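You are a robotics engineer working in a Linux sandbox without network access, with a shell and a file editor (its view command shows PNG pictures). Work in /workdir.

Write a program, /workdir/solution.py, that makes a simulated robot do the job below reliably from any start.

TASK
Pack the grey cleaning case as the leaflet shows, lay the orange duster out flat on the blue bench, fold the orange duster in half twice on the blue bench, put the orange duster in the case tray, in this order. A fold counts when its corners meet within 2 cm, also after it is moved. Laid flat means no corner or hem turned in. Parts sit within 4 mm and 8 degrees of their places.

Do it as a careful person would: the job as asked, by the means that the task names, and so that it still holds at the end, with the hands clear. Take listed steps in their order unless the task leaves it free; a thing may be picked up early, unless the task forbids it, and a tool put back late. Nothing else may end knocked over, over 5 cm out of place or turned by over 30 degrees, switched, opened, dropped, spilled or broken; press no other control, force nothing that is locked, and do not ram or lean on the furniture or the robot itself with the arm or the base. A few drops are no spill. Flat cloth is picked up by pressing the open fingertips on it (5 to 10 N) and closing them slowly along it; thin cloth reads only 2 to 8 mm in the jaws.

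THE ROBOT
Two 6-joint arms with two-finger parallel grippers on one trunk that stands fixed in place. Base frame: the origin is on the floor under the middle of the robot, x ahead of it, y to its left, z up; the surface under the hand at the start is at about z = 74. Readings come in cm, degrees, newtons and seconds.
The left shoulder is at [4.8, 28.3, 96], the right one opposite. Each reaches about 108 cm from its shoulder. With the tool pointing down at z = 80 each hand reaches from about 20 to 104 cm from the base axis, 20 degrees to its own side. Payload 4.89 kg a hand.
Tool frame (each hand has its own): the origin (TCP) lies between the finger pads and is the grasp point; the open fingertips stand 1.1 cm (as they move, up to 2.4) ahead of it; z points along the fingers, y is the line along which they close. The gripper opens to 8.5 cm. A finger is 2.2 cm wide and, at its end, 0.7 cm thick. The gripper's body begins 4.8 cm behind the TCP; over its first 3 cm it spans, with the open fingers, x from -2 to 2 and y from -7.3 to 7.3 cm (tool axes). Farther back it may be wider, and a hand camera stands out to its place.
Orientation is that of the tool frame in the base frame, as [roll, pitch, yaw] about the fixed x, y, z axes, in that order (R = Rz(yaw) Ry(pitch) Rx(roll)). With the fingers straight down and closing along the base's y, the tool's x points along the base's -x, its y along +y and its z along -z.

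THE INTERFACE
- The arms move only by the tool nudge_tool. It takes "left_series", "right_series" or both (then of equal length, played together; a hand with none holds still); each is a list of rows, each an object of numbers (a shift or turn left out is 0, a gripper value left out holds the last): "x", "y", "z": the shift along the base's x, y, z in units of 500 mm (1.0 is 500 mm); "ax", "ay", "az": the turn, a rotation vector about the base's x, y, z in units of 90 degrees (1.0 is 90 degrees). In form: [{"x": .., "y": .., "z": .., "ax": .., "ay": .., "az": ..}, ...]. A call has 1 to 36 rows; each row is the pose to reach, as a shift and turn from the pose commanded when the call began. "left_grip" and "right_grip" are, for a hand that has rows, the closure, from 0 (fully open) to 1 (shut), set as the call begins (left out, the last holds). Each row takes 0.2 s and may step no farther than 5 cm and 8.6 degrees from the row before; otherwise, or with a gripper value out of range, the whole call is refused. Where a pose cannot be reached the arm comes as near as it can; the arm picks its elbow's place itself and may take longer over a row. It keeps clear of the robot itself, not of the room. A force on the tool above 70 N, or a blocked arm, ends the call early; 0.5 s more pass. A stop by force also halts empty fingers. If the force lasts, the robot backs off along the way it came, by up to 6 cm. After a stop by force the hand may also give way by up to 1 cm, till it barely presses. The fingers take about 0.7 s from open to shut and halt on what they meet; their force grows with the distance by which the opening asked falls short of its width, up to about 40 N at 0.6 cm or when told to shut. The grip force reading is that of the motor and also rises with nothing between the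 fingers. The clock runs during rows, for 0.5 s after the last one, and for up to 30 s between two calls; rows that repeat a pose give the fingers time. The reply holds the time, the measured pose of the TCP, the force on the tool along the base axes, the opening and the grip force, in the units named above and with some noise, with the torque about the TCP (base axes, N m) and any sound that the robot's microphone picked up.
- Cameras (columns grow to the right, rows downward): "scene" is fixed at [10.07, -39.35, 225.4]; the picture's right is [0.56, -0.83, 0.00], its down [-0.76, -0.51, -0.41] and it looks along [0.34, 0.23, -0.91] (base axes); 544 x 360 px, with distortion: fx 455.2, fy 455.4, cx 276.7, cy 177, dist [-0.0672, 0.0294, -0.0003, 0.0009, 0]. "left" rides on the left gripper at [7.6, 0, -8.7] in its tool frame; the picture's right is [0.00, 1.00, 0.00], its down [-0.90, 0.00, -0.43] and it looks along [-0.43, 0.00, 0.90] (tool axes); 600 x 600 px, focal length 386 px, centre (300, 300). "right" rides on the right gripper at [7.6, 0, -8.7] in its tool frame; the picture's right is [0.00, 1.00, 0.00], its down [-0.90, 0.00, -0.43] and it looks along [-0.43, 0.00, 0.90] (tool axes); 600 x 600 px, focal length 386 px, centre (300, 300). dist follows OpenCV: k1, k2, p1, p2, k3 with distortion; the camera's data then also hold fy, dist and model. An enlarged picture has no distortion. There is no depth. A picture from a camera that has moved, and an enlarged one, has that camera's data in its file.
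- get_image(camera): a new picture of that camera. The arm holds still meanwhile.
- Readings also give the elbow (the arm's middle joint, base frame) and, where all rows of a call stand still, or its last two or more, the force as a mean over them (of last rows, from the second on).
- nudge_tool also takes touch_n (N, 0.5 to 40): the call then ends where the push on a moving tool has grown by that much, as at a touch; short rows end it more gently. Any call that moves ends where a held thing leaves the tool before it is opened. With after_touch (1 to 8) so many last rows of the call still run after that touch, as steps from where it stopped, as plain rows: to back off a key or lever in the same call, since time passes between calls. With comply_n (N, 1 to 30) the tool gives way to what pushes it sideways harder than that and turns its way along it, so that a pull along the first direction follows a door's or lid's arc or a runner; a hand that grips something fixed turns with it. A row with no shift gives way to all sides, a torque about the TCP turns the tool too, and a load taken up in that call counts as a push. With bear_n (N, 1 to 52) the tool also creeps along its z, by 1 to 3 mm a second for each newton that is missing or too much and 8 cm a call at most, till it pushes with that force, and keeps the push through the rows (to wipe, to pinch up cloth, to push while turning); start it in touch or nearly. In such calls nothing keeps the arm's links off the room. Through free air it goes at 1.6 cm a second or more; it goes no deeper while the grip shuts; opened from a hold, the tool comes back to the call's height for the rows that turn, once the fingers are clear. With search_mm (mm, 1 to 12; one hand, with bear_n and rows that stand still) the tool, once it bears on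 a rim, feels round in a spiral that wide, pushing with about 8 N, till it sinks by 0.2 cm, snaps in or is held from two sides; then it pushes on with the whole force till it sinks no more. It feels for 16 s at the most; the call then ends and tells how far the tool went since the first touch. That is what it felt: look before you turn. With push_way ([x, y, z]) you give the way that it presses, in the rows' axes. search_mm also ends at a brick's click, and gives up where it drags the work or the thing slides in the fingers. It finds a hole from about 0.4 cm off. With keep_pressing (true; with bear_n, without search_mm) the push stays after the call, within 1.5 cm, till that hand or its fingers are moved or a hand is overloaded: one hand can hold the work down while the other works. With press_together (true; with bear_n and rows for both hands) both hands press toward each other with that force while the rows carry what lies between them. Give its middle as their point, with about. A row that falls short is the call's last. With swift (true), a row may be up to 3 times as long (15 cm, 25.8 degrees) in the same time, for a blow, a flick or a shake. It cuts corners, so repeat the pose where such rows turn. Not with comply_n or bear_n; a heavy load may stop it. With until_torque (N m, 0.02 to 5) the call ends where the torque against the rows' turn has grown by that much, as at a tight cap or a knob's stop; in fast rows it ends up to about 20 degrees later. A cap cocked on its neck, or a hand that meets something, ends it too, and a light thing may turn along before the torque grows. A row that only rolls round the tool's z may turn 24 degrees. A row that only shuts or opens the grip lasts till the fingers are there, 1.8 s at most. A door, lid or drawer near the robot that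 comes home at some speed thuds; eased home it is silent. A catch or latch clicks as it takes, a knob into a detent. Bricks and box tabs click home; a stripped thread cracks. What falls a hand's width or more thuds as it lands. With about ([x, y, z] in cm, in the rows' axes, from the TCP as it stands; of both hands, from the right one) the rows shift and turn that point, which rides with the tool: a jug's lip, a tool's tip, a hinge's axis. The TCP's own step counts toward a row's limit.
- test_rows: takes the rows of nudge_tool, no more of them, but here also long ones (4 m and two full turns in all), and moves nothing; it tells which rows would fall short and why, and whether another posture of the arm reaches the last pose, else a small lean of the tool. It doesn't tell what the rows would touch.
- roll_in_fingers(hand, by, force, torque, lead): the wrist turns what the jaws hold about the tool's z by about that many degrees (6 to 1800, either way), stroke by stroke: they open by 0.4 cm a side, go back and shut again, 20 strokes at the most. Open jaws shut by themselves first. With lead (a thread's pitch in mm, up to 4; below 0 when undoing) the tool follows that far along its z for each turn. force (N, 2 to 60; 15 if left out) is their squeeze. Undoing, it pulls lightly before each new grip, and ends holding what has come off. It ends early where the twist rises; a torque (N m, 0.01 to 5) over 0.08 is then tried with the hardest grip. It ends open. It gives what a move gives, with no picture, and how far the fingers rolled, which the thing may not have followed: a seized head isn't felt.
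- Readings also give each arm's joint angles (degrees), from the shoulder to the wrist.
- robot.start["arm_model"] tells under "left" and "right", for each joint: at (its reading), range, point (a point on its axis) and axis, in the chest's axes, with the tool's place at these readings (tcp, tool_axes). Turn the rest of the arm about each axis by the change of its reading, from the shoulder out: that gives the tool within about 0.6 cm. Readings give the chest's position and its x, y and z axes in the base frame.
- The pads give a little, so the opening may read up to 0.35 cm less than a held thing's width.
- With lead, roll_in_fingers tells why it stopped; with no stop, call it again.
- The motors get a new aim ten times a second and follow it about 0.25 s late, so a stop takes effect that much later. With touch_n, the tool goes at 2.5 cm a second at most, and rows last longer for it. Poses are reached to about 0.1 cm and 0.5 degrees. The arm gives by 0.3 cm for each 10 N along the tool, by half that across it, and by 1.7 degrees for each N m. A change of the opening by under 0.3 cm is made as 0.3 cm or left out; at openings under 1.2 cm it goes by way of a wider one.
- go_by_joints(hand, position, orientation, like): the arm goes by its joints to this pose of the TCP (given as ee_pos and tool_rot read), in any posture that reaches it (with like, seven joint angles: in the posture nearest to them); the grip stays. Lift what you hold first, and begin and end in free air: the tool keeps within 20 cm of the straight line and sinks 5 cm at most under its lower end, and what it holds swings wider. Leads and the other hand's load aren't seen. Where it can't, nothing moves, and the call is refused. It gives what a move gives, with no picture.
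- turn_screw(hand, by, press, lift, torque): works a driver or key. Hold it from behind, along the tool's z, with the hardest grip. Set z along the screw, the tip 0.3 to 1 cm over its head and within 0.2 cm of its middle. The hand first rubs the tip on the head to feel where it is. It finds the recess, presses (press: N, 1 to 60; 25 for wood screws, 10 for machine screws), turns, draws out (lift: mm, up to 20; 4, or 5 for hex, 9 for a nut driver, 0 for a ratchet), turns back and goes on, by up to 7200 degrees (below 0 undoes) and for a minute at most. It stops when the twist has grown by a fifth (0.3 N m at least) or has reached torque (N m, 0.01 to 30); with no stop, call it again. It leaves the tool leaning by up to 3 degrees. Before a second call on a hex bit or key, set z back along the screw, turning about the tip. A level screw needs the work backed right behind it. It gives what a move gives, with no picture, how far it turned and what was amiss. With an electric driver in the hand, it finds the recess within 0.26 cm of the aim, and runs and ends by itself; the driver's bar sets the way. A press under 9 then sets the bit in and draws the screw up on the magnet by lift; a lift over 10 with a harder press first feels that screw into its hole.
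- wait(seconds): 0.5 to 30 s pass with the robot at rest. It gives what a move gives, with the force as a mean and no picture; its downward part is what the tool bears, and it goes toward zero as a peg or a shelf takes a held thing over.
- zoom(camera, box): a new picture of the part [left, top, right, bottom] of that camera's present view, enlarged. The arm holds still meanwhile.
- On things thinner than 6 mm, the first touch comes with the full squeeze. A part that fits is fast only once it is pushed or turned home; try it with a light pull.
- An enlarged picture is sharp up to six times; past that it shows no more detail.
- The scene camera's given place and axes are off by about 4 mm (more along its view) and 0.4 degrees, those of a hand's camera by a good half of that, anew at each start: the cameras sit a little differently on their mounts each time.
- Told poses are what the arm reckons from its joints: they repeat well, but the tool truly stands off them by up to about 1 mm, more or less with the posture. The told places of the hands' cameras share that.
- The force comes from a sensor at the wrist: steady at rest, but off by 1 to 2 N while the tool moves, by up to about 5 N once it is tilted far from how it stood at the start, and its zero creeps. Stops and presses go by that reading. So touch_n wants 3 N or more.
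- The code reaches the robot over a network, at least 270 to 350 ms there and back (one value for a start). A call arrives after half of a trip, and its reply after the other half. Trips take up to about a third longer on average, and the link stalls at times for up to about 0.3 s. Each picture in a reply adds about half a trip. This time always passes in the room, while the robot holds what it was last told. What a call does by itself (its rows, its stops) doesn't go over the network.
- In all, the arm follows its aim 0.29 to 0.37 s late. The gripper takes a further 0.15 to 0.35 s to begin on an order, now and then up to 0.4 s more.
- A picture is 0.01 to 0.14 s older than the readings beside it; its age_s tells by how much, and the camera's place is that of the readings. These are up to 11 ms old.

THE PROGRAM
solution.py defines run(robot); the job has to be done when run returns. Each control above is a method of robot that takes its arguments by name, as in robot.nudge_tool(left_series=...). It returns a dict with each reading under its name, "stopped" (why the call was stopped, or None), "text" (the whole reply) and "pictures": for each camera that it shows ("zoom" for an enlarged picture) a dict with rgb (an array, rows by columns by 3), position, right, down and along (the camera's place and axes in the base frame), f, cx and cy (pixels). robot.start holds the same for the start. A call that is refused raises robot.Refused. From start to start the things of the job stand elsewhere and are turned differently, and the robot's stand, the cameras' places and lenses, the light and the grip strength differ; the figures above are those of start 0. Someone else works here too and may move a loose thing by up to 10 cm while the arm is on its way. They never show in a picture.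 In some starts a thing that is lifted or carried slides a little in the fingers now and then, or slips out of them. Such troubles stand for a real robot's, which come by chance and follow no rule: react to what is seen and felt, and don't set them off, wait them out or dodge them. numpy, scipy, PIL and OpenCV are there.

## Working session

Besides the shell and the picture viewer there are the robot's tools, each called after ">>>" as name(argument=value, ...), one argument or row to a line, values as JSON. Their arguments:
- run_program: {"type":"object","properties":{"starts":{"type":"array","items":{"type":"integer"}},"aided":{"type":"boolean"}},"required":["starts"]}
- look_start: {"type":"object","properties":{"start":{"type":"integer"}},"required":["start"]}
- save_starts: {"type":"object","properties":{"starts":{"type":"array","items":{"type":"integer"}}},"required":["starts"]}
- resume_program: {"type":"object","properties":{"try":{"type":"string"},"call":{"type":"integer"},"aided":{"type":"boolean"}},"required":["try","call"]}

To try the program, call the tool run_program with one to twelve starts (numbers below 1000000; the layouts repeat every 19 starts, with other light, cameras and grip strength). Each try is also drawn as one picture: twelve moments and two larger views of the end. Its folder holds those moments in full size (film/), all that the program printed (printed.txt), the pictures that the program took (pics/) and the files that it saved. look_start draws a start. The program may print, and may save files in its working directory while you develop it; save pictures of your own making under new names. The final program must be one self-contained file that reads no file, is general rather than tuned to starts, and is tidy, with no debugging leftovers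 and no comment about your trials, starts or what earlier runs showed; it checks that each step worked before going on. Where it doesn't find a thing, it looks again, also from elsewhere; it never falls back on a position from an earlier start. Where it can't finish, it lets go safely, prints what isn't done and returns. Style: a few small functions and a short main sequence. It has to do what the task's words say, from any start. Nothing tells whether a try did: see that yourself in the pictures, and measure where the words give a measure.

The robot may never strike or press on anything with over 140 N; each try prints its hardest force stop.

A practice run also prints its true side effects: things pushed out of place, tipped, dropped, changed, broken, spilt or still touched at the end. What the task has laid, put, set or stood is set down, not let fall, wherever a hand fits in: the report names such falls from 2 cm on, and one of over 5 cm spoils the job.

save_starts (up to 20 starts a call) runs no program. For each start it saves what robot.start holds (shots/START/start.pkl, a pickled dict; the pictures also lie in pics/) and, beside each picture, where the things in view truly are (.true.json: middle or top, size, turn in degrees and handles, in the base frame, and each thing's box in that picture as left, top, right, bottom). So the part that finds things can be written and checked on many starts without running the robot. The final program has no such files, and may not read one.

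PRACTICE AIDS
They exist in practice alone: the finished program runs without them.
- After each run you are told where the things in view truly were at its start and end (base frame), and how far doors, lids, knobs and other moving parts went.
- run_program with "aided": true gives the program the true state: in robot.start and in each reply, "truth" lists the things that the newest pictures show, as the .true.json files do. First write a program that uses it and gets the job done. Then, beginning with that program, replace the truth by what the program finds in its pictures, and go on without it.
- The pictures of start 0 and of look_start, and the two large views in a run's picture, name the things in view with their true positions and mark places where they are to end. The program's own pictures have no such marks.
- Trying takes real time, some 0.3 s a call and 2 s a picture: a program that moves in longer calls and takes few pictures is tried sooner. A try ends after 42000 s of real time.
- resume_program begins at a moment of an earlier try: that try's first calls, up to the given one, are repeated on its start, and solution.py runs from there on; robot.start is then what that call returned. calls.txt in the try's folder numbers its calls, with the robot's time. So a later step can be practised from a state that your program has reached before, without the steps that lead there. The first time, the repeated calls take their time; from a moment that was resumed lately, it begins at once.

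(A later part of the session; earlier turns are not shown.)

View /workdir/view/a.png

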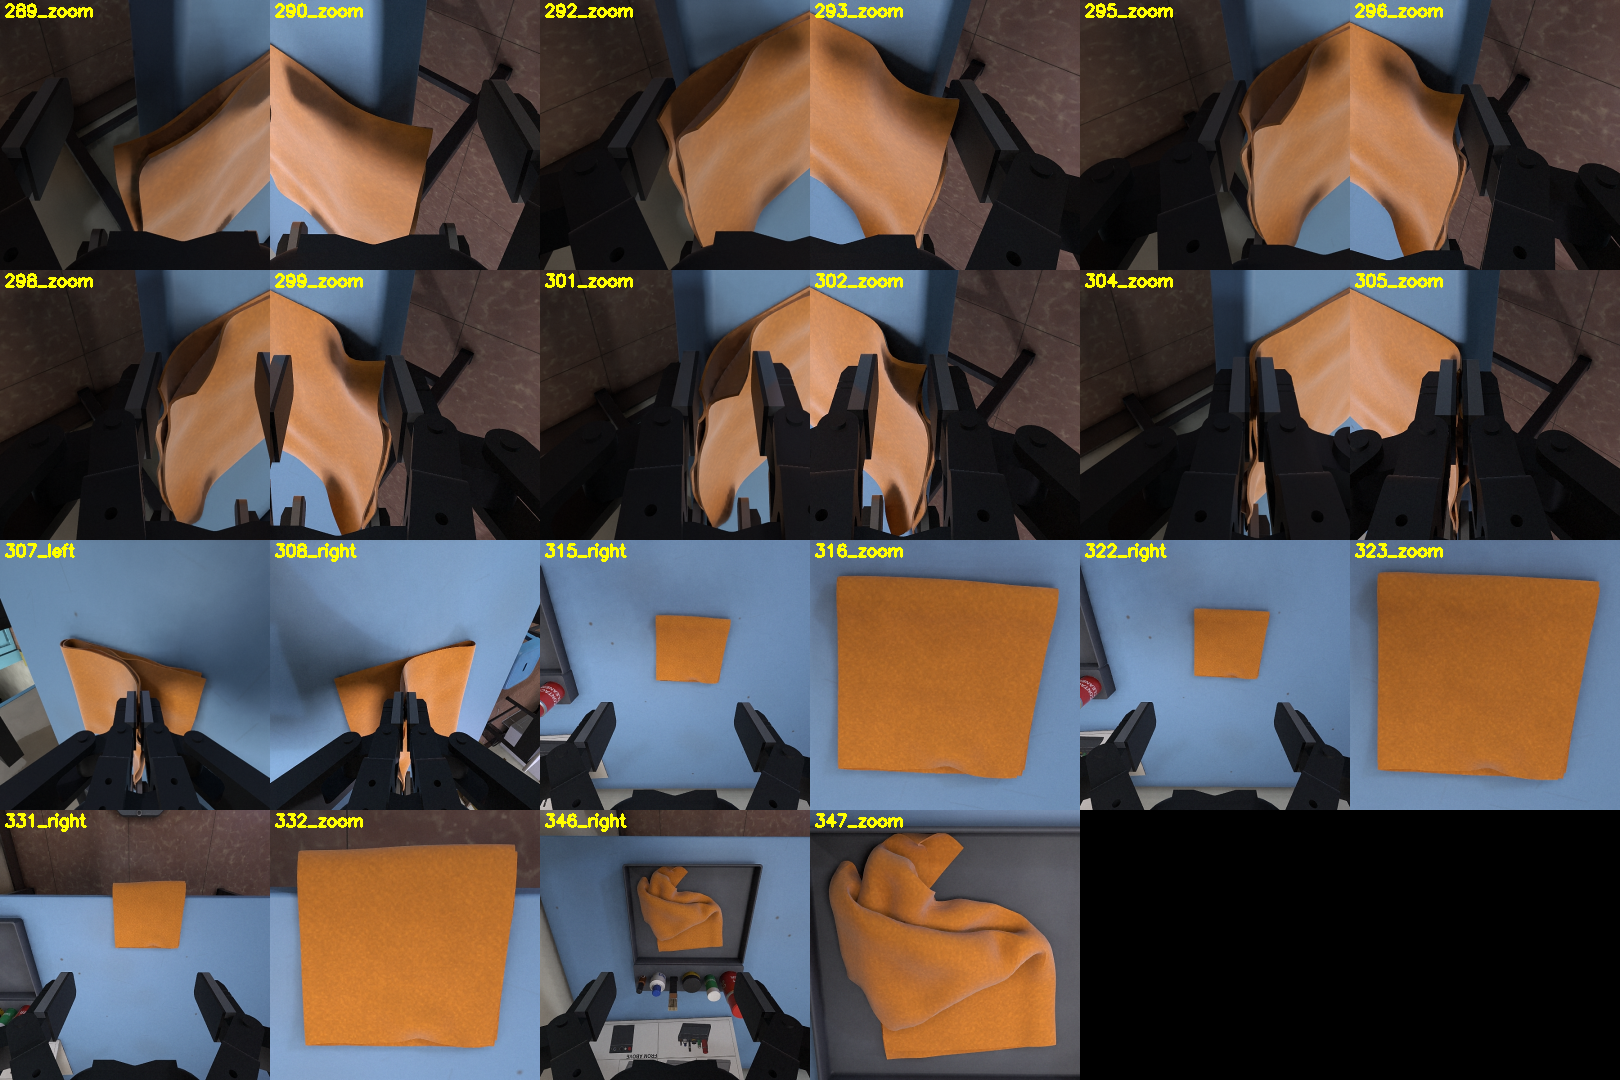

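```bash
cd /workdir/dev; cat p4_fold.py; cat cyc.py x12.py x2.py x3.py v.py mk.sh
```

```text
# ---------------------------------------------------------------- folding

OPT = dict(steps=24, past=-0.5, lg=5, side=1.8, gap1=4.0, gap2=4.2, depth=2.6, over=2.2, oh=2.1, ttilt=30, tend=16.8, th=1.2, sh=0.75, iron=1)


def side_middles(duster, toward):
    """The middles of the side that faces this way and of the opposite one."""
    middles = (duster.corners + np.roll(duster.corners, -1, axis=0)) / 2
    return np.roll(middles, -np.argmax(middles @ toward), axis=0)[::2]


def smooth_corners(rig, site, duster, pairs):
    """Stroke these (left, right) pairs of corners outward and press them flat."""
    for pair in pairs:
        ways = {hand: (at(corner, BENCH_Z), unit(duster.centre - corner)) for hand, corner in zip(HANDS, pair)}
        for steps, speed in ((((3, 9), (4, 2)), 22), (((4, OPT["sh"] + 0.3), (2.5, OPT["sh"]), (0.9, OPT["sh"])), 6)):
            rig.move({hand: [tips_at(hand, corner + inset * inward + height * UP, tool()) for inset, height in steps]
                      for hand, (corner, inward) in ways.items()}, speed=speed, gaps=dict.fromkeys(HANDS, 0))
        press(rig, HANDS, 5)
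        rig.move({hand: [(rig.position(hand) + 8 * UP, rig.rotation(hand))] for hand in HANDS})


def corner_pairs(duster):
    """The near and the far pair of the frame's corners, each from left to right."""
    left, right = (half[np.argsort(half[:, 0])] for half in np.split(duster.frame[np.argsort(-duster.frame[:, 1])], 2))
    return np.stack([left, right], axis=1)


def fold_once(rig, site, duster):
    """Lift the duster by its middle line and lay its hanging halves back over the bench's edge."""
    if OPT["iron"]:
        smooth_corners(rig, site, duster, corner_pairs(duster))
        duster = see_duster(rig, site.case, duster.centre)
        log("ironed", corners_all())
    pinch(rig, site.case, facing_grips(*side_middles(duster, heading(90)), OPT["side"]))
    hem, edge, hang = Hem(rig), at([site.edge[0], site.case[1] + 40], BENCH_Z), (DUSTER_SIDE - PINCH_GAP) / 2
    hem.carry([at(hem.middle, BENCH_Z + 16)], speed=14)
    hem.draw_taut(0.4)
    hem.carry([edge + [-3, 0, 16], edge + [-3, 0, hang - OPT["over"]]], 90, settle=2)
    log("hang", [rig.gap(h) for h in HANDS], corners_all())
    arc = [edge + (hang - OPT["over"]) * np.array([np.cos(angle), 0, np.sin(angle)]) for angle in np.radians([80, 55, 35, 18])]
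    hem.carry(arc + [edge + [hang + 1.5, 0, 1]], tilts=[10, 22, 33, 40, 40], speed=10, settle=1)
    rig.grip(dict.fromkeys(HANDS, 2.5), rows=2)
    return see_duster(rig, site.case, edge + [9, 0, 0], 38)


def turn_strip(rig, site, duster):
    """Press on the duster and turn it lengthwise, with one end out over the bench's edge."""
    left, right = side_middles(duster, heading(90))
    reach_down(rig, site.case, facing_grips(left, right, 5.5), 2.5)
    press(rig, HANDS, 4)
    hem = Hem(rig)
    end = at([site.edge[0] + norm(left - right) / 2 - OPT["oh"], max(site.case[1] + 36, 0)], hem.middle[2])
    hem.carry([end + [4.5, 0, 0]] * 5 + [end], [*np.linspace(hem.line, 0, 5), 0], speed=8, bear_n=4)
    return see_duster(rig, site.case, end, 38)


def take_overhang(rig, site, grips, inward, lean=0):
    """Take the duster by its faces at each hand's point of its overhanging edge, lifting that with the lower finger."""
    tilt = min(site.edge[0], 40.0)
    closing = np.cos(np.radians(tilt)) * inward + np.sin(np.radians(tilt)) * UP
    depths = {hand: min(OPT["depth"], site.edge[0] - point[0] - 0.3) for hand, point in grips.items()}
    log("depths", depths)

    def move(steps, gap, **options):
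        routes = {hand: [parked(hand, site.case)] * len(steps) for hand in HANDS}
        for hand, point in grips.items():
            rotation = tilted(tool(bearing(inward) - 90 * SIDE[hand], lean), inward, tilt)
            middle = at(point, BENCH_Z) + depths[hand] * inward + gap / 2 * closing - rotation.apply([0, 0, tip_length(gap)])
            routes[hand] = [(middle + forward * inward + height * UP, rotation) for forward, height in steps]
        if rig.move(routes, gaps=dict.fromkeys(grips, gap), **options):
            raise Failed("the hands do not get to the duster's edge")
        if OPT.get("peek"):
            for hand in grips: rig.look_at(hand, [at(grips[hand], BENCH_Z + 1)], 170)
            log("peek", gap, corners_all())

    low = 1.3 - OPEN * closing[2]
    move([(-1, 14), (-5.5, 4), (-5.5, low), (-1.8, low)], OPEN, settle=1)
    move([(-0.5, -0.4)], OPEN, speed=6)
    for gap in (6, 4, 2.2):
        move([(-0.3, 0)], gap, settle=1)
    move([(0, 0.4)], 0, settle=3)
    log("clamped", [(rig.gap(hand), rig.state[hand + "_gripper_force"]) for hand in grips])
    clamp(rig, grips)
    return np.mean(list(depths.values())), tilt


def fold_again(rig, site, duster):
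    """Take the overhanging end by its corners and lay it on the other end."""
    near, far = corner_pairs(duster)
    inward = unit(np.mean(far - near, axis=0))
    across = np.cross(UP, inward)
    depth, tilt = take_overhang(rig, site, {hand: corner - 1.5 * SIDE[hand] * across for hand, corner in zip(HANDS, near)}, inward, 10)
    hem = Hem(rig)
    start, end = hem.middle, at(far.mean(axis=0) - depth * inward, BENCH_Z)
    back = next(back for back in range(40, -1, -5) if all(
        reaches(hand, end + 6 * SIDE[hand] * across - rotation.apply([0, 0, 2.4]), rotation)
        for hand in HANDS for rotation in [tilted(rig.rotation(hand), -inward, tilt + back)]))
    log("back", back, corners_all())
    path = ((0.1, 4, 0.1), (0.3, 9.5, 0.3), (0.5, 12, 0.5), (0.7, 9.5, 0.8), (0.9, 4, 1))
    hem.carry([at(start + share * (end - start), BENCH_Z + height) for share, height, _ in path], tilts=[turned * (tilt + back) for *_, turned in path], speed=12)
    if OPT.get("peek"):
        for hand in HANDS: rig.look(hand)
    log("above", corners_all())
    hem.carry([end + 0.9 * UP], tilts=tilt + back, speed=6, settle=1)
    log("down", np.round(end, 1), np.round(far, 1).tolist())
    rig.grip(dict.fromkeys(HANDS, 2.0), rows=2)
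    return see_duster(rig, site.case, end - 6 * inward, 28)


def press_fold(rig, site, duster):
    near, far = corner_pairs(duster)
    reach_down(rig, site.case, facing_grips(*(near + 1.2 * unit(far[0] - near[0])), 2.0, 10), 0)
    press(rig, HANDS, 8)
    return see_duster(rig, site.case, duster.centre, 28)


def slide_to_edge(rig, site, duster):
    """Press on the folded duster and slide its last crease out over the bench's edge."""
    far, near = side_middles(duster, heading(0))
    reach_down(rig, site.case, {"right": (near + 5 * unit(far - near), tool(bearing(far - near)))}, 7)
    press(rig, ["right"], 4)
    rig.go("right", (rig.position("right") + [site.edge[0] - 3.2 - near[0], 0, 0], tool()), speed=8, bear_n=4)
    return see_duster(rig, site.case, at([site.edge[0] + 4, near[1]], BENCH_Z), 28)


def stow(rig, site, duster):
    """Take the folded duster by its last crease and draw it over the tray's right wall into the tray."""
    far, near = side_middles(duster, heading(0))
    inward = unit(far - near)
    take_overhang(rig, site, {"right": near}, inward)
    way, upright = heading(site.case[2] + 90), tool(site.case[2])
    wall = in_case(site.case, [TRAY_MIDDLE, -TRAY_SIZE[1] / 2, TRAY_FLOOR])
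    route = [(fingertips(rig, "right") + 15 * UP + 8 * inward, tool(bearing(inward) + 90)), (wall + 30 * way + 18 * UP, upright),
             (wall - 4 * way + 18 * UP, upright), (wall - 4 * way + 13 * UP, upright)]
    carry_cloth(rig, {"right": route}, speed=14, settle=2)
    log("hang", rig.gap("right"), corners_all())
    steps = ((1.5, 12.5, 0.4), (5, 10.5, 0.7), (7.5, 7, 1), (8.5, 3.5, 1), (10, OPT["th"], 1), (OPT["tend"], OPT["th"], 1))
    carry_cloth(rig, {"right": [(wall + along * way + height * UP, tilted(upright, -way, share * OPT["ttilt"])) for along, height, share in steps]}, speed=10, settle=1)
    rig.grip({"right": 2.0}, rows=2)
    return see_duster(rig, site.case, in_case(site.case, [TRAY_MIDDLE, 0, TRAY_FLOOR]), 28)

def record(rig, stage, duster, cycle):
    if stage != "flat": rig.look_at("right", duster.corners, 20)
    t = truth("orange duster"); c = np.array(t["own_corners"])
    pairs = [(i, j) for i in range(4) for j in range(i) if norm(c[i] - c[j]) < 9]
    row = dict(cycle=cycle, stage=stage, call=_LOG["n"], opt=dict(OPT), corners=c.tolist(), top=t["top_z"], sides=sides(duster).round(1).tolist(), area=round(duster.area),
               seen=duster.corners[:, :2].round(2).tolist(), miss=round(max([float(norm(c[i] - c[j])) for i, j in pairs] + [0]), 1), pairs=len(pairs))
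    with open("cycles.jsonl", "a") as f: f.write(_json.dumps(row) + "\n")
    log("REC", cycle, stage, row["miss"], row["pairs"], corners_all())

STAGES = (("one", fold_once), ("turned", turn_strip), ("two", fold_again), ("pressed", press_fold), ("slid", slide_to_edge), ("tray", stow))

def cycles(rig, site, spot, variants):
    for cycle, variant in enumerate(variants):
        OPT.update(variant)
        duster = lay_flat(rig, site, spot)
        record(rig, "flat", duster, cycle)
        try:
            for name, step in STAGES:
                duster = step(rig, site, duster)
                record(rig, name, duster, cycle)
        except Failed as failure:
            log("FAILED:", failure)
            put_cloth_down(rig, site)
        spot = duster.centre

def run(robot):
    rig, site = from_table(robot)
    OPT.update(V[0])
    duster = see_duster(rig, site.case, site.edge + [9, -9, 0], 38)
    try:
        for name, step in STAGES[FIRST:]:
            duster = step(rig, site, duster)
            record(rig, name, duster, 0)
            OPT["peek"] = OPT.get("peek") and name != "two"
    except Failed as failure:
        log("FAILED:", failure)
FIRST = 1

def run(robot):
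    rig = Rig(Spy(robot))
    try:
        case = pack(rig)
        log("PACKED", case.round(2), rig.mount["right"].round(3).tolist())
        site = find_site(rig, case)
        cycles(rig, site, at(case[:2] + [11, 63], BENCH_Z), V)
    except Failed as failure:
        print("not done:", failure)

def run(robot):
    rig, site = from_table(robot)
    try:
        cycles(rig, site, site.middle, V)
    except Failed as failure:
        print("not done:", failure)
V = [dict(peek=1)]
#!/bin/bash
cd /workdir/dev; cat p0_core.py p1_see.py p2_pack.py p3_cloth.py p4_fold.py devlog.py "$@" > ../solution.py; python3 -m py_compile ../solution.py && wc -l ../solution.py
```

```bash
cd /workdir/dev; cat p0_core.py; cat p3_cloth.py
```

```text
"""Pack the cleaning case, lay the duster flat, fold it twice and put it in the case's tray.

Lengths are in cm and angles in degrees, in the robot's base frame. A tool pose is a pair
(position, Rotation).
"""
from collections import namedtuple
from copy import deepcopy
from itertools import permutations, product

import cv2
import numpy as np
from scipy.ndimage import distance_transform_edt, gaussian_filter1d, map_coordinates, maximum_filter
from scipy.optimize import least_squares
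from scipy.spatial.transform import Rotation

BENCH_Z = 74.0
UP = np.array([0.0, 0.0, 1.0])
HANDS = ("left", "right")
SIDE = {"left": 1, "right": -1}
OTHER = {"left": "right", "right": "left"}
OPEN = 8.5
ROW_TIME = 0.2


class Failed(Exception):
    """A step did not work and cannot be put right."""


# ---------------------------------------------------------------- geometry

def turn(axis, degrees):
    return Rotation.from_euler(axis, degrees, degrees=True)


DOWN = turn("y", 180)


def tool(yaw=0.0, tilt=0.0, roll=0.0):
    """Fingers down, closing across `yaw`; `tilt` points them along yaw, `roll` to its left."""
    return turn("z", yaw) * turn("y", -tilt) * turn("x", roll) * DOWN


def tool_angles(hand, rotation):
    """The yaw, tilt and roll of a tool rotation, the yaw within the range of this hand's wrist."""
    yaw, pitch, roll = (rotation * DOWN.inv()).as_euler("ZYX", degrees=True)
    return np.array([wrap(yaw + 25 * SIDE[hand]) - 25 * SIDE[hand], -pitch, roll])


def at(point, z):
    return np.array([point[0], point[1], z], float)


def heading(degrees):
    return np.array([np.cos(np.radians(degrees)), np.sin(np.radians(degrees)), 0.0])


def bearing(vector):
    return float(np.degrees(np.arctan2(vector[1], vector[0])))


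def wrap(degrees, period=360):
    return (degrees + period / 2) % period - period / 2


def norm(vectors):
    return np.linalg.norm(vectors, axis=-1)


def unit(vector):
    return vector / max(norm(vector), 1e-9)


def swing(start, end):
    """The shortest rotation that takes one direction to another."""
    return Rotation.align_vectors([end], [start])[0]


def ring(count):
    angles = np.arange(count) * 2 * np.pi / count
    return np.stack([np.cos(angles), np.sin(angles), 0 * angles], axis=1)


def tip_length(gap):
    """How far the fingertips stand ahead of the TCP at this opening."""
    return float(np.interp(gap, [0, 2, 4, 6, OPEN], [2.4, 2.4, 2.25, 1.9, 1.1]))


def climb(score, start, steps, halvings):
    """Pattern search for the maximum of `score`; returns the value and the place."""
    place, steps = np.array(start, float), np.array(steps, float)
    best = score(place)
    for _ in range(halvings):
        for _ in range(12):
            trials = [place + sign * move for move in np.diag(steps) if move.any() for sign in (1, -1)]
            values = [score(trial) for trial in trials]
            if max(values) <= best:
                break
            best, place = max(values), trials[int(np.argmax(values))]
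        steps /= 2
    return best, place


def reaches(hand, position, rotation):
    """Whether the pose lies well inside the arm's reach and its wrist's range."""
    finger, side = rotation.apply(UP), SIDE[hand]
    wrist = position - 24.2 * finger - [6.0, 42.0 * side, 96.0]
    distance = norm(wrist[:2])
    if distance < 24:
        return False
    shoulder = bearing(wrist) + side * np.degrees(np.arcsin(12.7 / distance))
    across = heading(shoulder + 90)
    forearm_end = wrist - 10 * unit(np.cross(finger, across))
    stretch = np.hypot(forearm_end @ heading(shoulder), forearm_end[2])
    twist = tool_angles(hand, rotation)[0] - shoulder
    return 16 < stretch < 79.5 and abs(twist) < 168 and abs(finger @ across) < 0.94


# ---------------------------------------------------------------- pictures

UNSEEN, BENCH, RED, GREEN, YELLOW, WHITE, BLUE, DARK, BROWN, ORANGE, GREY = range(11)


def log_colours(rgb):
    """Warmth (red over blue), greenness and lightness of each pixel, as logarithms."""
    red, green, blue = np.log(cv2.GaussianBlur(rgb.astype(np.float32), (0, 0), 0.9) + 4).transpose(2, 0, 1)
    return red - blue, green - (red + blue) / 2, (red + green + blue) / 3


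def bench_tint(rgb):
    """Warmth and greenness of the blue bench as this camera shows it."""
    warm, green, light = log_colours(rgb)
    blue = (warm < -0.15) & (abs(green) < 0.1) & (light > np.median(light))
    return np.median(warm[blue]), np.median(green[blue])


class View:
    """A hand camera's picture, placed in the base frame and sorted into colours."""

    def __init__(self, picture, tint, mount, hand_hulls):
        self.picture = picture
        self.focal, self.centre = picture["f"], np.array([picture["cx"], picture["cy"]]) - 0.5
        self.grey = cv2.GaussianBlur(picture["rgb"].astype(np.float32).mean(axis=2), (0, 0), 0.8)
        self.remount(mount)
        warm, green, light = log_colours(picture["rgb"])
        self.warm, self.green = warm - tint[0], green - tint[1]
        self.colours = self.sort_colours(light)
        for hull in hand_hulls:
            self.fill(self.colours, hull, UNSEEN)

    def remount(self, mount):
        """Correct the told camera by a shift and a turn in its own axes."""
        told = np.array([self.picture[name] for name in ("right", "down", "along")])
        self.position = self.picture["position"] + mount[:3] @ told
        self.axes = Rotation.from_rotvec(mount[3:], degrees=True).as_matrix() @ told

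    def sort_colours(self, light):
        warm, green = self.warm, self.green
        like_bench = (abs(warm) < 0.16) & (abs(green) < 0.06)
        lit = like_bench & (light > 4.2)
        light -= np.median(light[lit]) if lit.mean() > 0.02 else 5.0
        rules = [
            (like_bench & (light > -0.85), BENCH),
            ((green > 0.09) & (warm < 0.35), GREEN),
            ((green < -0.09) & (warm < 0.05) & (light > -1.2), BLUE),
            ((green < -0.22) & (warm > 0.25), RED),
            ((warm > 0.85) & (green > -0.11) & (warm / 2 - green > 0.48), ORANGE),
            ((warm > 0.55) & (green > 0.0), YELLOW),
            ((warm > 0.5) & (green < -0.07) & (light < -0.3), BROWN),
            (light > -0.25, WHITE),
        ]
        return np.select(*zip(*rules), DARK).astype(np.uint8)

    def pixels(self, points):
        local = (np.asarray(points, float) - self.position) @ self.axes.T
        return self.centre + self.focal * local[..., :2] / np.maximum(local[..., 2:], 0.5)

    def rays(self, pixels):
        flat = (np.asarray(pixels, float) - self.centre) / self.focal
        return np.concatenate([flat, np.ones_like(flat[..., :1])], axis=-1) @ self.axes

    def on_level(self, pixels, z):
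        """Where the pixels' rays meet the level plane at height z."""
        rays = self.rays(pixels)
        return self.position + rays * (z - self.position[2]) / np.minimum(rays[..., 2:], -1e-3)

    def ground(self, z):
        """Where each pixel's ray meets the level plane at height z."""
        return self.on_level(np.moveaxis(np.indices(self.colours.shape)[::-1], 0, -1), z)

    def sample(self, image, points, order=0):
        """The image's values at these points of the room; 0 outside the picture."""
        pixels = self.pixels(points)
        return map_coordinates(image, [pixels[..., 1], pixels[..., 0]], order=order)

    def fill(self, image, points, value, origin=(0, 0)):
        """Paint the outline of a convex body into an image."""
        corners = np.clip((self.pixels(points) - origin) * 16, -1e5, 1e5)
        cv2.fillConvexPoly(image, cv2.convexHull(np.round(corners).astype(np.int32)), int(value), shift=4)


# ---------------------------------------------------------------- arms

class Rig:
    """Both arms and their cameras."""

    def __init__(self, robot):
        self.robot, self.state = robot, robot.start
        self.tint = {hand: bench_tint(robot.start["pictures"][hand]["rgb"]) for hand in HANDS}
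        self.mount = {hand: np.zeros(6) for hand in HANDS}
        self.held = {}

    def position(self, hand):
        return np.array(self.state[f"{hand}_ee_pos"])

    def rotation(self, hand):
        return Rotation.from_euler("xyz", self.state[f"{hand}_tool_rot"], degrees=True)

    def pose(self, hand):
        return self.position(hand), self.rotation(hand)

    def gap(self, hand):
        return self.state[f"{hand}_finger_gap"]

    def play(self, paths, gaps=None, **options):
        """Run through one pose a row for each hand; returns why it was stopped, if it was."""
        options.update({f"{hand}_grip": float(np.clip(1 - gap / OPEN, 0, 1)) for hand, gap in (gaps or {}).items()})
        for first in range(0, max(map(len, paths.values())), 36):
            for hand, path in paths.items():
                position, rotation = self.pose(hand)
                rows = [[*(p - position) / 50, *(r * rotation.inv()).as_rotvec(degrees=True) / 90]
                        for p, r in path[first:first + 36]]
                options[f"{hand}_series"] = [dict(zip(("x", "y", "z", "ax", "ay", "az"), map(float, row)))
                                             for row in rows]
            try:
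                self.state = self.robot.nudge_tool(**options)
            except self.robot.Refused as refusal:
                return str(refusal)
            if self.state["stopped"]:
                return self.state["stopped"]
        missed = max(norm(self.position(hand) - path[-1][0]) for hand, path in paths.items())
        return "out of reach" if missed > 2 and "out of reach" in self.state["text"] else None

    def move(self, routes, speed=22.0, settle=0, **options):
        """Take each hand through its list of poses, in step, starting and ending gently."""
        keys = {hand: np.array([[*p, *tool_angles(hand, r)] for p, r in [self.pose(hand), *route]])
                for hand, route in routes.items()}
        legs = np.diff(list(keys.values()), axis=1)
        rows = np.maximum(norm(legs[..., :3]) / speed, norm(legs[..., 3:]) / 36).max(axis=0) / ROW_TIME
        times = []
        for leg, count in enumerate(rows):
            ease_in = [0.4] if leg == 0 and count > 1 else []
            ease_out = [0.6, 0.25] if leg == len(rows) - 1 and count > 1 else []
            steps = np.array(ease_in + [1.0] * max(int(np.ceil(count - sum(ease_in + ease_out))), 1) + ease_out)
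            times += list(leg + np.cumsum(steps) / steps.sum())
        times += [len(rows)] * settle
        paths = {}
        for hand, key in keys.items():
            values = np.stack([np.interp(times, range(len(key)), column) for column in key.T], axis=1)
            paths[hand] = [(value[:3], tool(*value[3:])) for value in values]
        return self.play(paths, **options)

    def go(self, hand, *poses, gap=None, **options):
        return self.move({hand: poses}, gaps=None if gap is None else {hand: gap}, **options)

    def shift(self, hand, offset, **options):
        return self.go(hand, (self.position(hand) + offset, self.rotation(hand)), **options)

    def grip(self, gaps, rows=1, **options):
        return self.play({hand: [self.pose(hand)] * rows for hand in gaps}, gaps, **options)

    def hulls(self, hand):
        """Convex bodies that cover the gripper, to mask it in pictures."""
        position, rotation = self.pose(hand)
        half, tip = self.gap(hand) / 2, tip_length(self.gap(hand))
        bodies = [product((-2.5, 2.5), (-4.2, 4.2), (-7.8, -4.6))]
        for side in (1, -1):
            bodies.append(product((-1.3, 1.3), (side * (half - 0.2), side * (half + 1.1)), (tip + 0.2, tip - 4)))
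            bodies.append([*product((-2.1, 2.1), (side * (half - 0.2), side * (half + 3.2)), (tip - 3.7,)),
                           *product((-2.1, 2.1), (side * 0.5, side * 7.5), (-6.5,))])
        return [position + rotation.apply(list(body)) for body in bodies]

    def look(self, hand, box=None):
        if box is None:
            picture = self.robot.get_image(camera=hand)["pictures"][hand]
        else:
            picture = self.robot.zoom(camera=hand, box=box)["pictures"]["zoom"]
        return View(picture, self.tint[hand], self.mount[hand], self.hulls(hand))

    def look_at(self, hand, points, margin=25):
        """An enlarged picture that holds these points."""
        position, rotation = self.pose(hand)
        local = rotation.inv().apply(np.reshape(points, (-1, 3)) - position) - [7.6, 0, -8.7]
        local = local @ np.array([[0, 1, 0], [-0.902, 0, -0.431], [-0.431, 0, 0.902]]).T
        pixels = 300 + self.robot.start["pictures"][hand]["f"] * local[:, :2] / local[:, 2:]
        half = float(np.clip(np.ptp(pixels, axis=0).max() / 2 + margin, 60, 300))
        middle = np.clip((pixels.min(axis=0) + pixels.max(axis=0)) / 2, half, 600 - half)
        return self.look(hand, [int(value) for value in (*(middle - half), *(middle + half))])


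# ---------------------------------------------------------------- seeing the duster

DUSTER_SIDE = 29.1
# outline: points 0.25 cm apart; frame: the smallest rectangle around it; corners: its points nearest the frame's. All anticlockwise.
Duster = namedtuple("Duster", "outline centre area frame corners")
# A corner of the outline, the direction into the cloth from it, and its angle.
Tip = namedtuple("Tip", "point inward angle index")
# Where the duster is worked on: the middle of the clear bench that both hands reach, and the bench's edge before it.
Site = namedtuple("Site", "case middle edge")


def trace(view, z):
    """The duster as it shows on the level z, and whether all of it is in view; None if it does not show."""
    vivid = (view.colours == ORANGE) & (view.warm + 3 * view.green > 1.05)
    mask = largest(cv2.morphologyEx(vivid.astype(np.uint8), cv2.MORPH_OPEN, np.ones((3, 3))))
    if mask.sum() < 1500:
        return None, False
    contour = max(cv2.findContours(mask.astype(np.uint8), cv2.RETR_EXTERNAL, cv2.CHAIN_APPROX_NONE)[0], key=len)
    points = gaussian_filter1d(view.on_level(contour[:, 0], z), 1.0, axis=0, mode="wrap")
    area = cv2.contourArea(points[:, :2].astype(np.float32), oriented=True)
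    points = points[::int(np.sign(area))]
    along = np.cumsum(norm(points - np.roll(points, 1, axis=0)))
    outline = np.stack([np.interp(np.arange(0, along[-1], 0.25), along, column) for column in points.T], axis=1)
    middle_xy, size, yaw = cv2.minAreaRect(outline[:, :2].astype(np.float32))
    frame = at(middle_xy, z) + turn("z", yaw).apply(np.array([[1, 1, 0], [-1, 1, 0], [-1, -1, 0], [1, -1, 0]]) * at(size, 0) / 2)
    corners = np.array([outline[np.argmax(outline @ heading(yaw + 45 + 90 * k))] for k in range(4)])
    hidden = np.pad(view.colours == UNSEEN, 1, constant_values=True).astype(np.uint8)
    whole = not (cv2.dilate(hidden, np.ones((7, 7)))[1:-1, 1:-1] & mask).any()
    return Duster(outline, at(middle_xy, z), abs(area), frame, corners), whole


def look_down(rig, case, spot, height):
    """A picture of the bench around the spot, taken by the right hand if it reaches."""
< truncated lines 333-349 >
..., edge)
            return Site(case, edge + [18.5, 0, 0], edge)
    raise Failed("the bench's edge is not in sight")


def see_duster(rig, case, spot, height=47):
    """Look for the duster at the spot, then all over the bench."""
    withdraw(rig)
    for spot in [spot] + [at(case[:2] + offset, BENCH_Z) for offset in ((0, 45), (10, 70), (-3, 5), (20, 40))]:
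        for _ in range(3):
            duster, whole = trace(look_down(rig, case, spot, height), BENCH_Z + 0.2)
            if duster is None or whole:
                break
            spot, height = duster.centre, 47
        if duster and duster.outline[:, 0].max() > case[0] - 16:
            log("duster", round(duster.area), "sides", np.round(sides(duster), 1), np.round(norm(duster.corners[:2] - duster.corners[2:]), 1), brief_truth())
            return duster
    raise Failed("the duster is not in sight on the bench")


def sides(duster):
    return norm(np.roll(duster.corners, -1, axis=0) - duster.corners)


def tips(duster):
    """The outline's corners."""
    ahead, behind = (np.roll(duster.outline, shift, axis=0) - duster.outline for shift in (-14, 14))
    angles = np.degrees(np.arctan2(np.cross(ahead, behind)[:, 2], np.sum(ahead * behind, axis=1))) % 360
    sharpest = (angles == -maximum_filter(-angles, 21, mode="wrap")) & (angles < 140)
    return [Tip(duster.outline[i], unit(ahead[i] + behind[i]), angles[i], i) for i in np.flatnonzero(sharpest)]


def lies_flat(duster):
    """Whether the outline is the whole square."""
    diagonals = norm(duster.corners[:2] - duster.corners[2:])
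    return (sides(duster).min() > DUSTER_SIDE - 1.3 and diagonals.min() > DUSTER_SIDE * 2 ** 0.5 - 2.0
            and duster.area > 0.93 * DUSTER_SIDE ** 2)


# ---------------------------------------------------------------- handling the duster

PINCH_GAP = 4.0
PINCH_INSET = 4.0
PINCH_FORCE = 8.0


def tips_at(hand, point, rotation, gap=0.0):
    """The tool pose that has the fingertips at the point, leaning outward if that is needed to reach it."""
    axis = unit(np.cross(point - [6, 42 * SIDE[hand], 0], UP))
    for lean in range(0, 41, 5):
        leaning = Rotation.from_rotvec(lean * axis, degrees=True) * rotation
        position = point - leaning.apply([0, 0, tip_length(gap)])
        if reaches(hand, position, leaning):
            return position, leaning
    return point - rotation.apply([0, 0, tip_length(gap)]), rotation


def closing_along(direction, prefer):
    """The yaw, nearest the preferred one, at which the fingers close along this direction."""
    return prefer + wrap(bearing(direction) - 90 - prefer, 180)


def fingertips(rig, hand):
    return rig.position(hand) + rig.rotation(hand).apply([0, 0, tip_length(rig.gap(hand))])


def holds_cloth(rig, hand):
    return 0.04 < rig.gap(hand) < 3


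def press(rig, hands, force):
    """Bear down with the fingertips until each hand feels about this force."""
    for _ in range(4):
        rig.play({hand: [rig.pose(hand)] * 4 for hand in hands}, bear_n=force)
        if all(rig.state[f"{hand}_force"][2] > force - 2.5 for hand in hands):
            return


def clamp(rig, hands):
    """Fingers that have halted on soft cloth without squeezing it are shut once more."""
    weak = [hand for hand in hands if rig.state[f"{hand}_gripper_force"] < 15]
    if weak:
        rig.grip({hand: rig.gap(hand) + 0.35 for hand in weak})
        rig.grip(dict.fromkeys(weak, 0))
    return weak


def reach_down(rig, case, grips, gap):
    """Bring each hand's fingertips to just above its (spot, rotation); returns their poses there."""
    centre = np.mean([spot for spot, _ in grips.values()], axis=0)
    routes = {hand: [tips_at(hand, spot + 16 * UP + 5 * unit(spot - centre), rotation, gap),
                     *(tips_at(hand, spot + height * UP, rotation, gap) for height in (8, 1))]
              for hand, (spot, rotation) in grips.items()}
    if rig.move({hand: routes.get(hand, [parked(hand, case)] * 3) for hand in HANDS}, gaps=dict.fromkeys(grips, gap), settle=1):
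        raise Failed("the hands do not get to the duster")
    return {hand: route[-1] for hand, route in routes.items()}


def pinch(rig, case, grips, gap=PINCH_GAP, layers=1):
    """Press each hand's open fingertips on the cloth at its (spot, rotation) and close them on a ridge of it."""
    above = reach_down(rig, case, grips, gap)
    empty = list(grips)
    for wider in (1, 1.5, None):
        press(rig, empty, PINCH_FORCE)
        rig.grip(dict.fromkeys(empty, 0), rows=3, bear_n=PINCH_FORCE)
        weak = clamp(rig, empty)
        log("pinched", {h: (np.round(grips[h][0][:2], 1).tolist(), rig.gap(h), rig.state[h + "_gripper_force"], h in weak) for h in empty})
        empty = [hand for hand in empty if rig.gap(hand) < 0.135 * layers]
        if not empty:
            return
        if wider:
            rig.move({hand: [above[hand]] for hand in empty}, gaps=dict.fromkeys(empty, gap + wider), settle=4)
    raise Failed("the fingers did not pick up the duster")


def carry_cloth(rig, routes, **options):
    """Take the fingertips through these (point, rotation), and check that they still hold the cloth."""
    stopped = rig.move({hand: [tips_at(hand, *step) for step in route] for hand, route in routes.items()}, **options)
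    if not all(holds_cloth(rig, hand) for hand in routes) or stopped and "touch_n" not in options:
        raise Failed("the duster slipped out of the fingers")


def tilted(rotation, toward, degrees):
    """The tool's rotation with its fingers swung toward this level direction."""
    return Rotation.from_rotvec(degrees * np.cross(toward, UP), degrees=True) * rotation


class Hem:
    """An edge of the duster that both hands have just pinched; `line` is the bearing from the right hand to the left."""

    def __init__(self, rig):
        left, right = (fingertips(rig, hand) for hand in HANDS)
        self.rig, self.middle, self.width, self.line = rig, (left + right) / 2, norm(left - right), bearing(left - right)
        self.line = 90 + wrap(self.line - 90)
        self.rotations = {hand: turn("z", -self.line) * rig.rotation(hand) for hand in HANDS}

    def carry(self, points, lines=None, tilts=0, **options):
        """Take the edge's middle through these points; `tilts` point the fingers toward the robot."""
        steps = list(zip(points, *(np.broadcast_to(values, len(points)) for values in (self.line if lines is None else lines, tilts))))
        carry_cloth(self.rig, {hand: [(point + SIDE[hand] * self.width / 2 * heading(line),
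                                       tilted(turn("z", line) * rotation, heading(line + 90), tilt)) for point, line, tilt in steps]
                               for hand, rotation in self.rotations.items()}, **options)
        self.middle, self.line = steps[-1][:2]

    def lift(self, top):
        """Lift the edge to this point, turning it square to the robot on the way."""
        shares = np.linspace(0.2, 1, 5)
        self.carry(self.middle + np.outer(shares, top - self.middle) + np.outer(1 - shares, 6 * UP),
                   np.linspace(self.line, 90, len(shares)))

    def draw_taut(self, slack):
        self.width = DUSTER_SIDE - 1
        self.carry([self.middle], touch_n=3)
        self.width = norm(fingertips(self.rig, "left") - fingertips(self.rig, "right")) - slack
        log("taut", round(self.width + slack, 1), [(self.rig.gap(h), self.rig.state[h + "_force"][1]) for h in HANDS], corner_span())


def let_go(rig, hands, gap=PINCH_GAP):
    rig.grip(dict.fromkeys(hands, gap), rows=2)
    rig.move({hand: [(rig.position(hand) + 10 * UP, rig.rotation(hand))] for hand in hands})


def put_cloth_down(rig, site):
    """After a failed step: bring what the hands still hold over the bench, lower it and let go."""
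    holding = [hand for hand in HANDS if holds_cloth(rig, hand)]
    if any(rig.position(hand)[2] > BENCH_Z + 4 for hand in holding):
        start = np.mean([fingertips(rig, hand) for hand in holding], axis=0)
        route = (at(start, max(start[2], BENCH_Z + 18)), site.middle + [8, 0, 18], site.middle + [8, 0, 2])
        rig.move({hand: [(rig.position(hand) + point - start, rig.rotation(hand)) for point in route] if hand in holding
                  else [(rig.position(hand) + [0, 8 * SIDE[hand], 20], rig.rotation(hand)), *[parked(hand, site.case)] * 2]
                  for hand in HANDS})
    rig.grip(dict.fromkeys(HANDS, PINCH_GAP), rows=2)
    withdraw(rig)


def lay_route(end, way, hang, drag):
    """Fingertip points that sweep a cloth hanging this far onto the bench and draw it along the way to the end."""
    steps = ((hang + drag + 3, hang + 2), (hang + drag - 2, hang - 3), (0, 2.8), (0, 0.7))
    return [end - way * back + UP * height for back, height in steps]


def draw_out(rig, site, duster):
    """Hang the duster from one of its tips and lay it out along the bench."""
    options = [(norm(tip.point - duster.centre) - 0.08 * max(tip.angle, 90) + 2 * SIDE[hand] * tip.inward[1], tip.index, hand, tip)
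               for tip, hand in product(tips(duster), HANDS) if reaches(hand, tip.point + 6 * UP, tool())
               and (hand == "right" or not over_case(site.case, tip.point))]
    if not options:
        raise Failed("the duster is out of reach")
    hand, tip = max(options)[2:]
    way, spot = heading(-90 * SIDE[hand]), tip.point + PINCH_INSET * tip.inward
    change = wrap(bearing(way) - bearing(tip.inward), 180)
    yaw = closing_along(tip.inward, -change / 2)
    pinch(rig, site.case, {hand: (spot, tool(yaw))})
    route = lay_route(site.middle + 15 * way, way, 36, 10)
    route = [((spot + duster.centre) / 2 + 22 * UP, tool(yaw))] + [(point, tool(yaw + change)) for point in route]
    carry_cloth(rig, {hand: route})
    let_go(rig, [hand])


def edge_merit(duster, first, second):
    """How much the outline from one tip on to another looks like a whole hem of the duster."""
    between = np.roll(duster.outline, -first.index, axis=0)[:(second.index - first.index) % len(duster.outline)]
    chord = second.point - first.point
    bulge = abs(np.cross(unit(chord), between - first.point)[:, 2]).mean()
    span = norm(chord) - DUSTER_SIDE
    return -max(-0.5 * span, 3 * (span - 0.8)) - bulge - 0.08 * (abs(first.angle - 90) + abs(second.angle - 90))


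def likeliest_hem(duster, held):
    """The two tips, anticlockwise, that most look like the ends of a hem; or None. The side last `held` counts less."""
    options = [(edge_merit(duster, first, second) - 1.5 * outward(first.point, second.point) @ held, first.point, second.point)
               for first, second in permutations(tips(duster), 2) if norm(first.point - second.point) > 19]
    merit, *ends = max(options, key=lambda option: option[0], default=[-99])
    log("hem", round(merit, 1), np.round(ends, 1).tolist())
    return ends if merit > -9 else None


def worst_hem(duster):
    """Of a duster that lacks only corners, the ends of the hem most turned in, leaving out the far one."""
    lack = [norm(duster.outline - corner).min() for corner in duster.frame]
    ends = [corner + 0.5 * missing * unit(duster.centre - corner) for corner, missing in zip(duster.frame, lack)]
    facing = [outward(duster.frame[k - 1], duster.frame[k])[0] for k in range(4)]
    k = max(range(4), key=lambda k: lack[k - 1] + lack[k] - facing[k] - 99 * (facing[k] > 0.35))
    log("worst", np.round(lack, 1), k)
    return ends[k - 1], ends[k]


def outward(first, second):
    """The direction out of the cloth from its edge between two points, taken anticlockwise."""
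    return unit(np.cross(second - first, UP))


def facing_grips(left, right, inset, lean=0):
    """Pinches for both hands on the line between two points, closing across it; the cameras face out if they can."""
    grips = {}
    for hand, end, other in (("left", left, right), ("right", right, left)):
        spot, yaw = end + inset * unit(other - end), bearing(other - end)
        usable = reaches(hand, *tips_at(hand, spot, tool(yaw, lean)))
        grips[hand] = spot, tool(yaw, lean) if usable else tool(yaw + 180, -lean)
    return grips


def spread(rig, site, ends, way, past_edge):
    """Hang the duster from a hem, draw it taut and lay it out this way.

    Laid toward the robot and past the bench's edge, the held hem falls open when it is let go.
    """
    left, right = (end - PINCH_INSET * outward(*ends) for end in ends[::-int(np.sign(way[0]))])
    pinch(rig, site.case, facing_grips(left, right, 2.3))
    hem = Hem(rig)
    hem.width = min(hem.width, DUSTER_SIDE - 6)
    end = 30 if way[0] > 0 else OPT["past"] if past_edge else 10
    route = lay_route(site.edge + [end, 0, 0], way, DUSTER_SIDE - 5, 8 if way[0] < 0 and past_edge else 3)
    hem.lift(route[0])
    hem.draw_taut(0.4)
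    hem.carry(route[1:], speed=18)
    let_go(rig, HANDS, OPT["lg"])


def draw_in(rig, site, duster):
    """Press on the far corners and draw the duster back from the bench's edge."""
    corners = duster.corners[np.argsort(-duster.corners[:, 0])[:2]]
    spots = [corner + 4.5 * unit(duster.centre - corner) for corner in corners]
    if abs(spots[0][1] - spots[1][1]) > 14 and spots[1][0] > site.edge[0] + 3:
        spots = dict(zip(HANDS, sorted(spots, key=lambda spot: -spot[1])))
    else:
        spots = {nearer_hand(spots[0]): spots[0]}
    rig.move({hand: [tips_at(hand, spots[hand] + height * UP, tool(-45 * SIDE[hand])) if hand in spots else parked(hand, site.case)
                     for height in (14, 1)] for hand in HANDS}, gaps=dict.fromkeys(spots, 0), settle=1)
    press(rig, spots, 5)
    distance = np.clip(site.edge[0] + DUSTER_SIDE + 4 - corners[1, 0], 4, 14)
    rig.move({hand: [(rig.position(hand) + [distance, 0, 0], rig.rotation(hand))] for hand in spots}, speed=8, bear_n=5)


def lay_flat(rig, site, spot):
    """Spread the duster until it lies flat; returns it."""
    held, spreads = np.zeros(3), 0
    for _ in range(OPT["steps"]):
        duster, spot = see_duster(rig, site.case, spot), site.middle
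        share = duster.area / DUSTER_SIDE ** 2
        try:
            if duster.outline[:, 0].min() < site.edge[0] + 0.3:
                draw_in(rig, site, duster)
            elif lies_flat(duster):
                return duster
            elif share > 0.88 and norm(duster.frame - np.roll(duster.frame, 1, axis=0)).min() > DUSTER_SIDE - 1.5:
                held = heading(180)
                spread(rig, site, worst_hem(duster), held, True)
            elif share > 0.36 and (spreads < 4 or share > 0.8) and (ends := likeliest_hem(duster, held)):
                held, spreads = heading(0 if outward(*ends)[0] > 0 else 180), spreads + 1
                spread(rig, site, ends, held, share > 0.7)
            else:
                held, spreads = np.zeros(3), 0
                draw_out(rig, site, duster)
        except Failed as failure:
            log("FAILED:", failure)
            put_cloth_down(rig, site)
    raise Failed("the duster does not lie flat")
```

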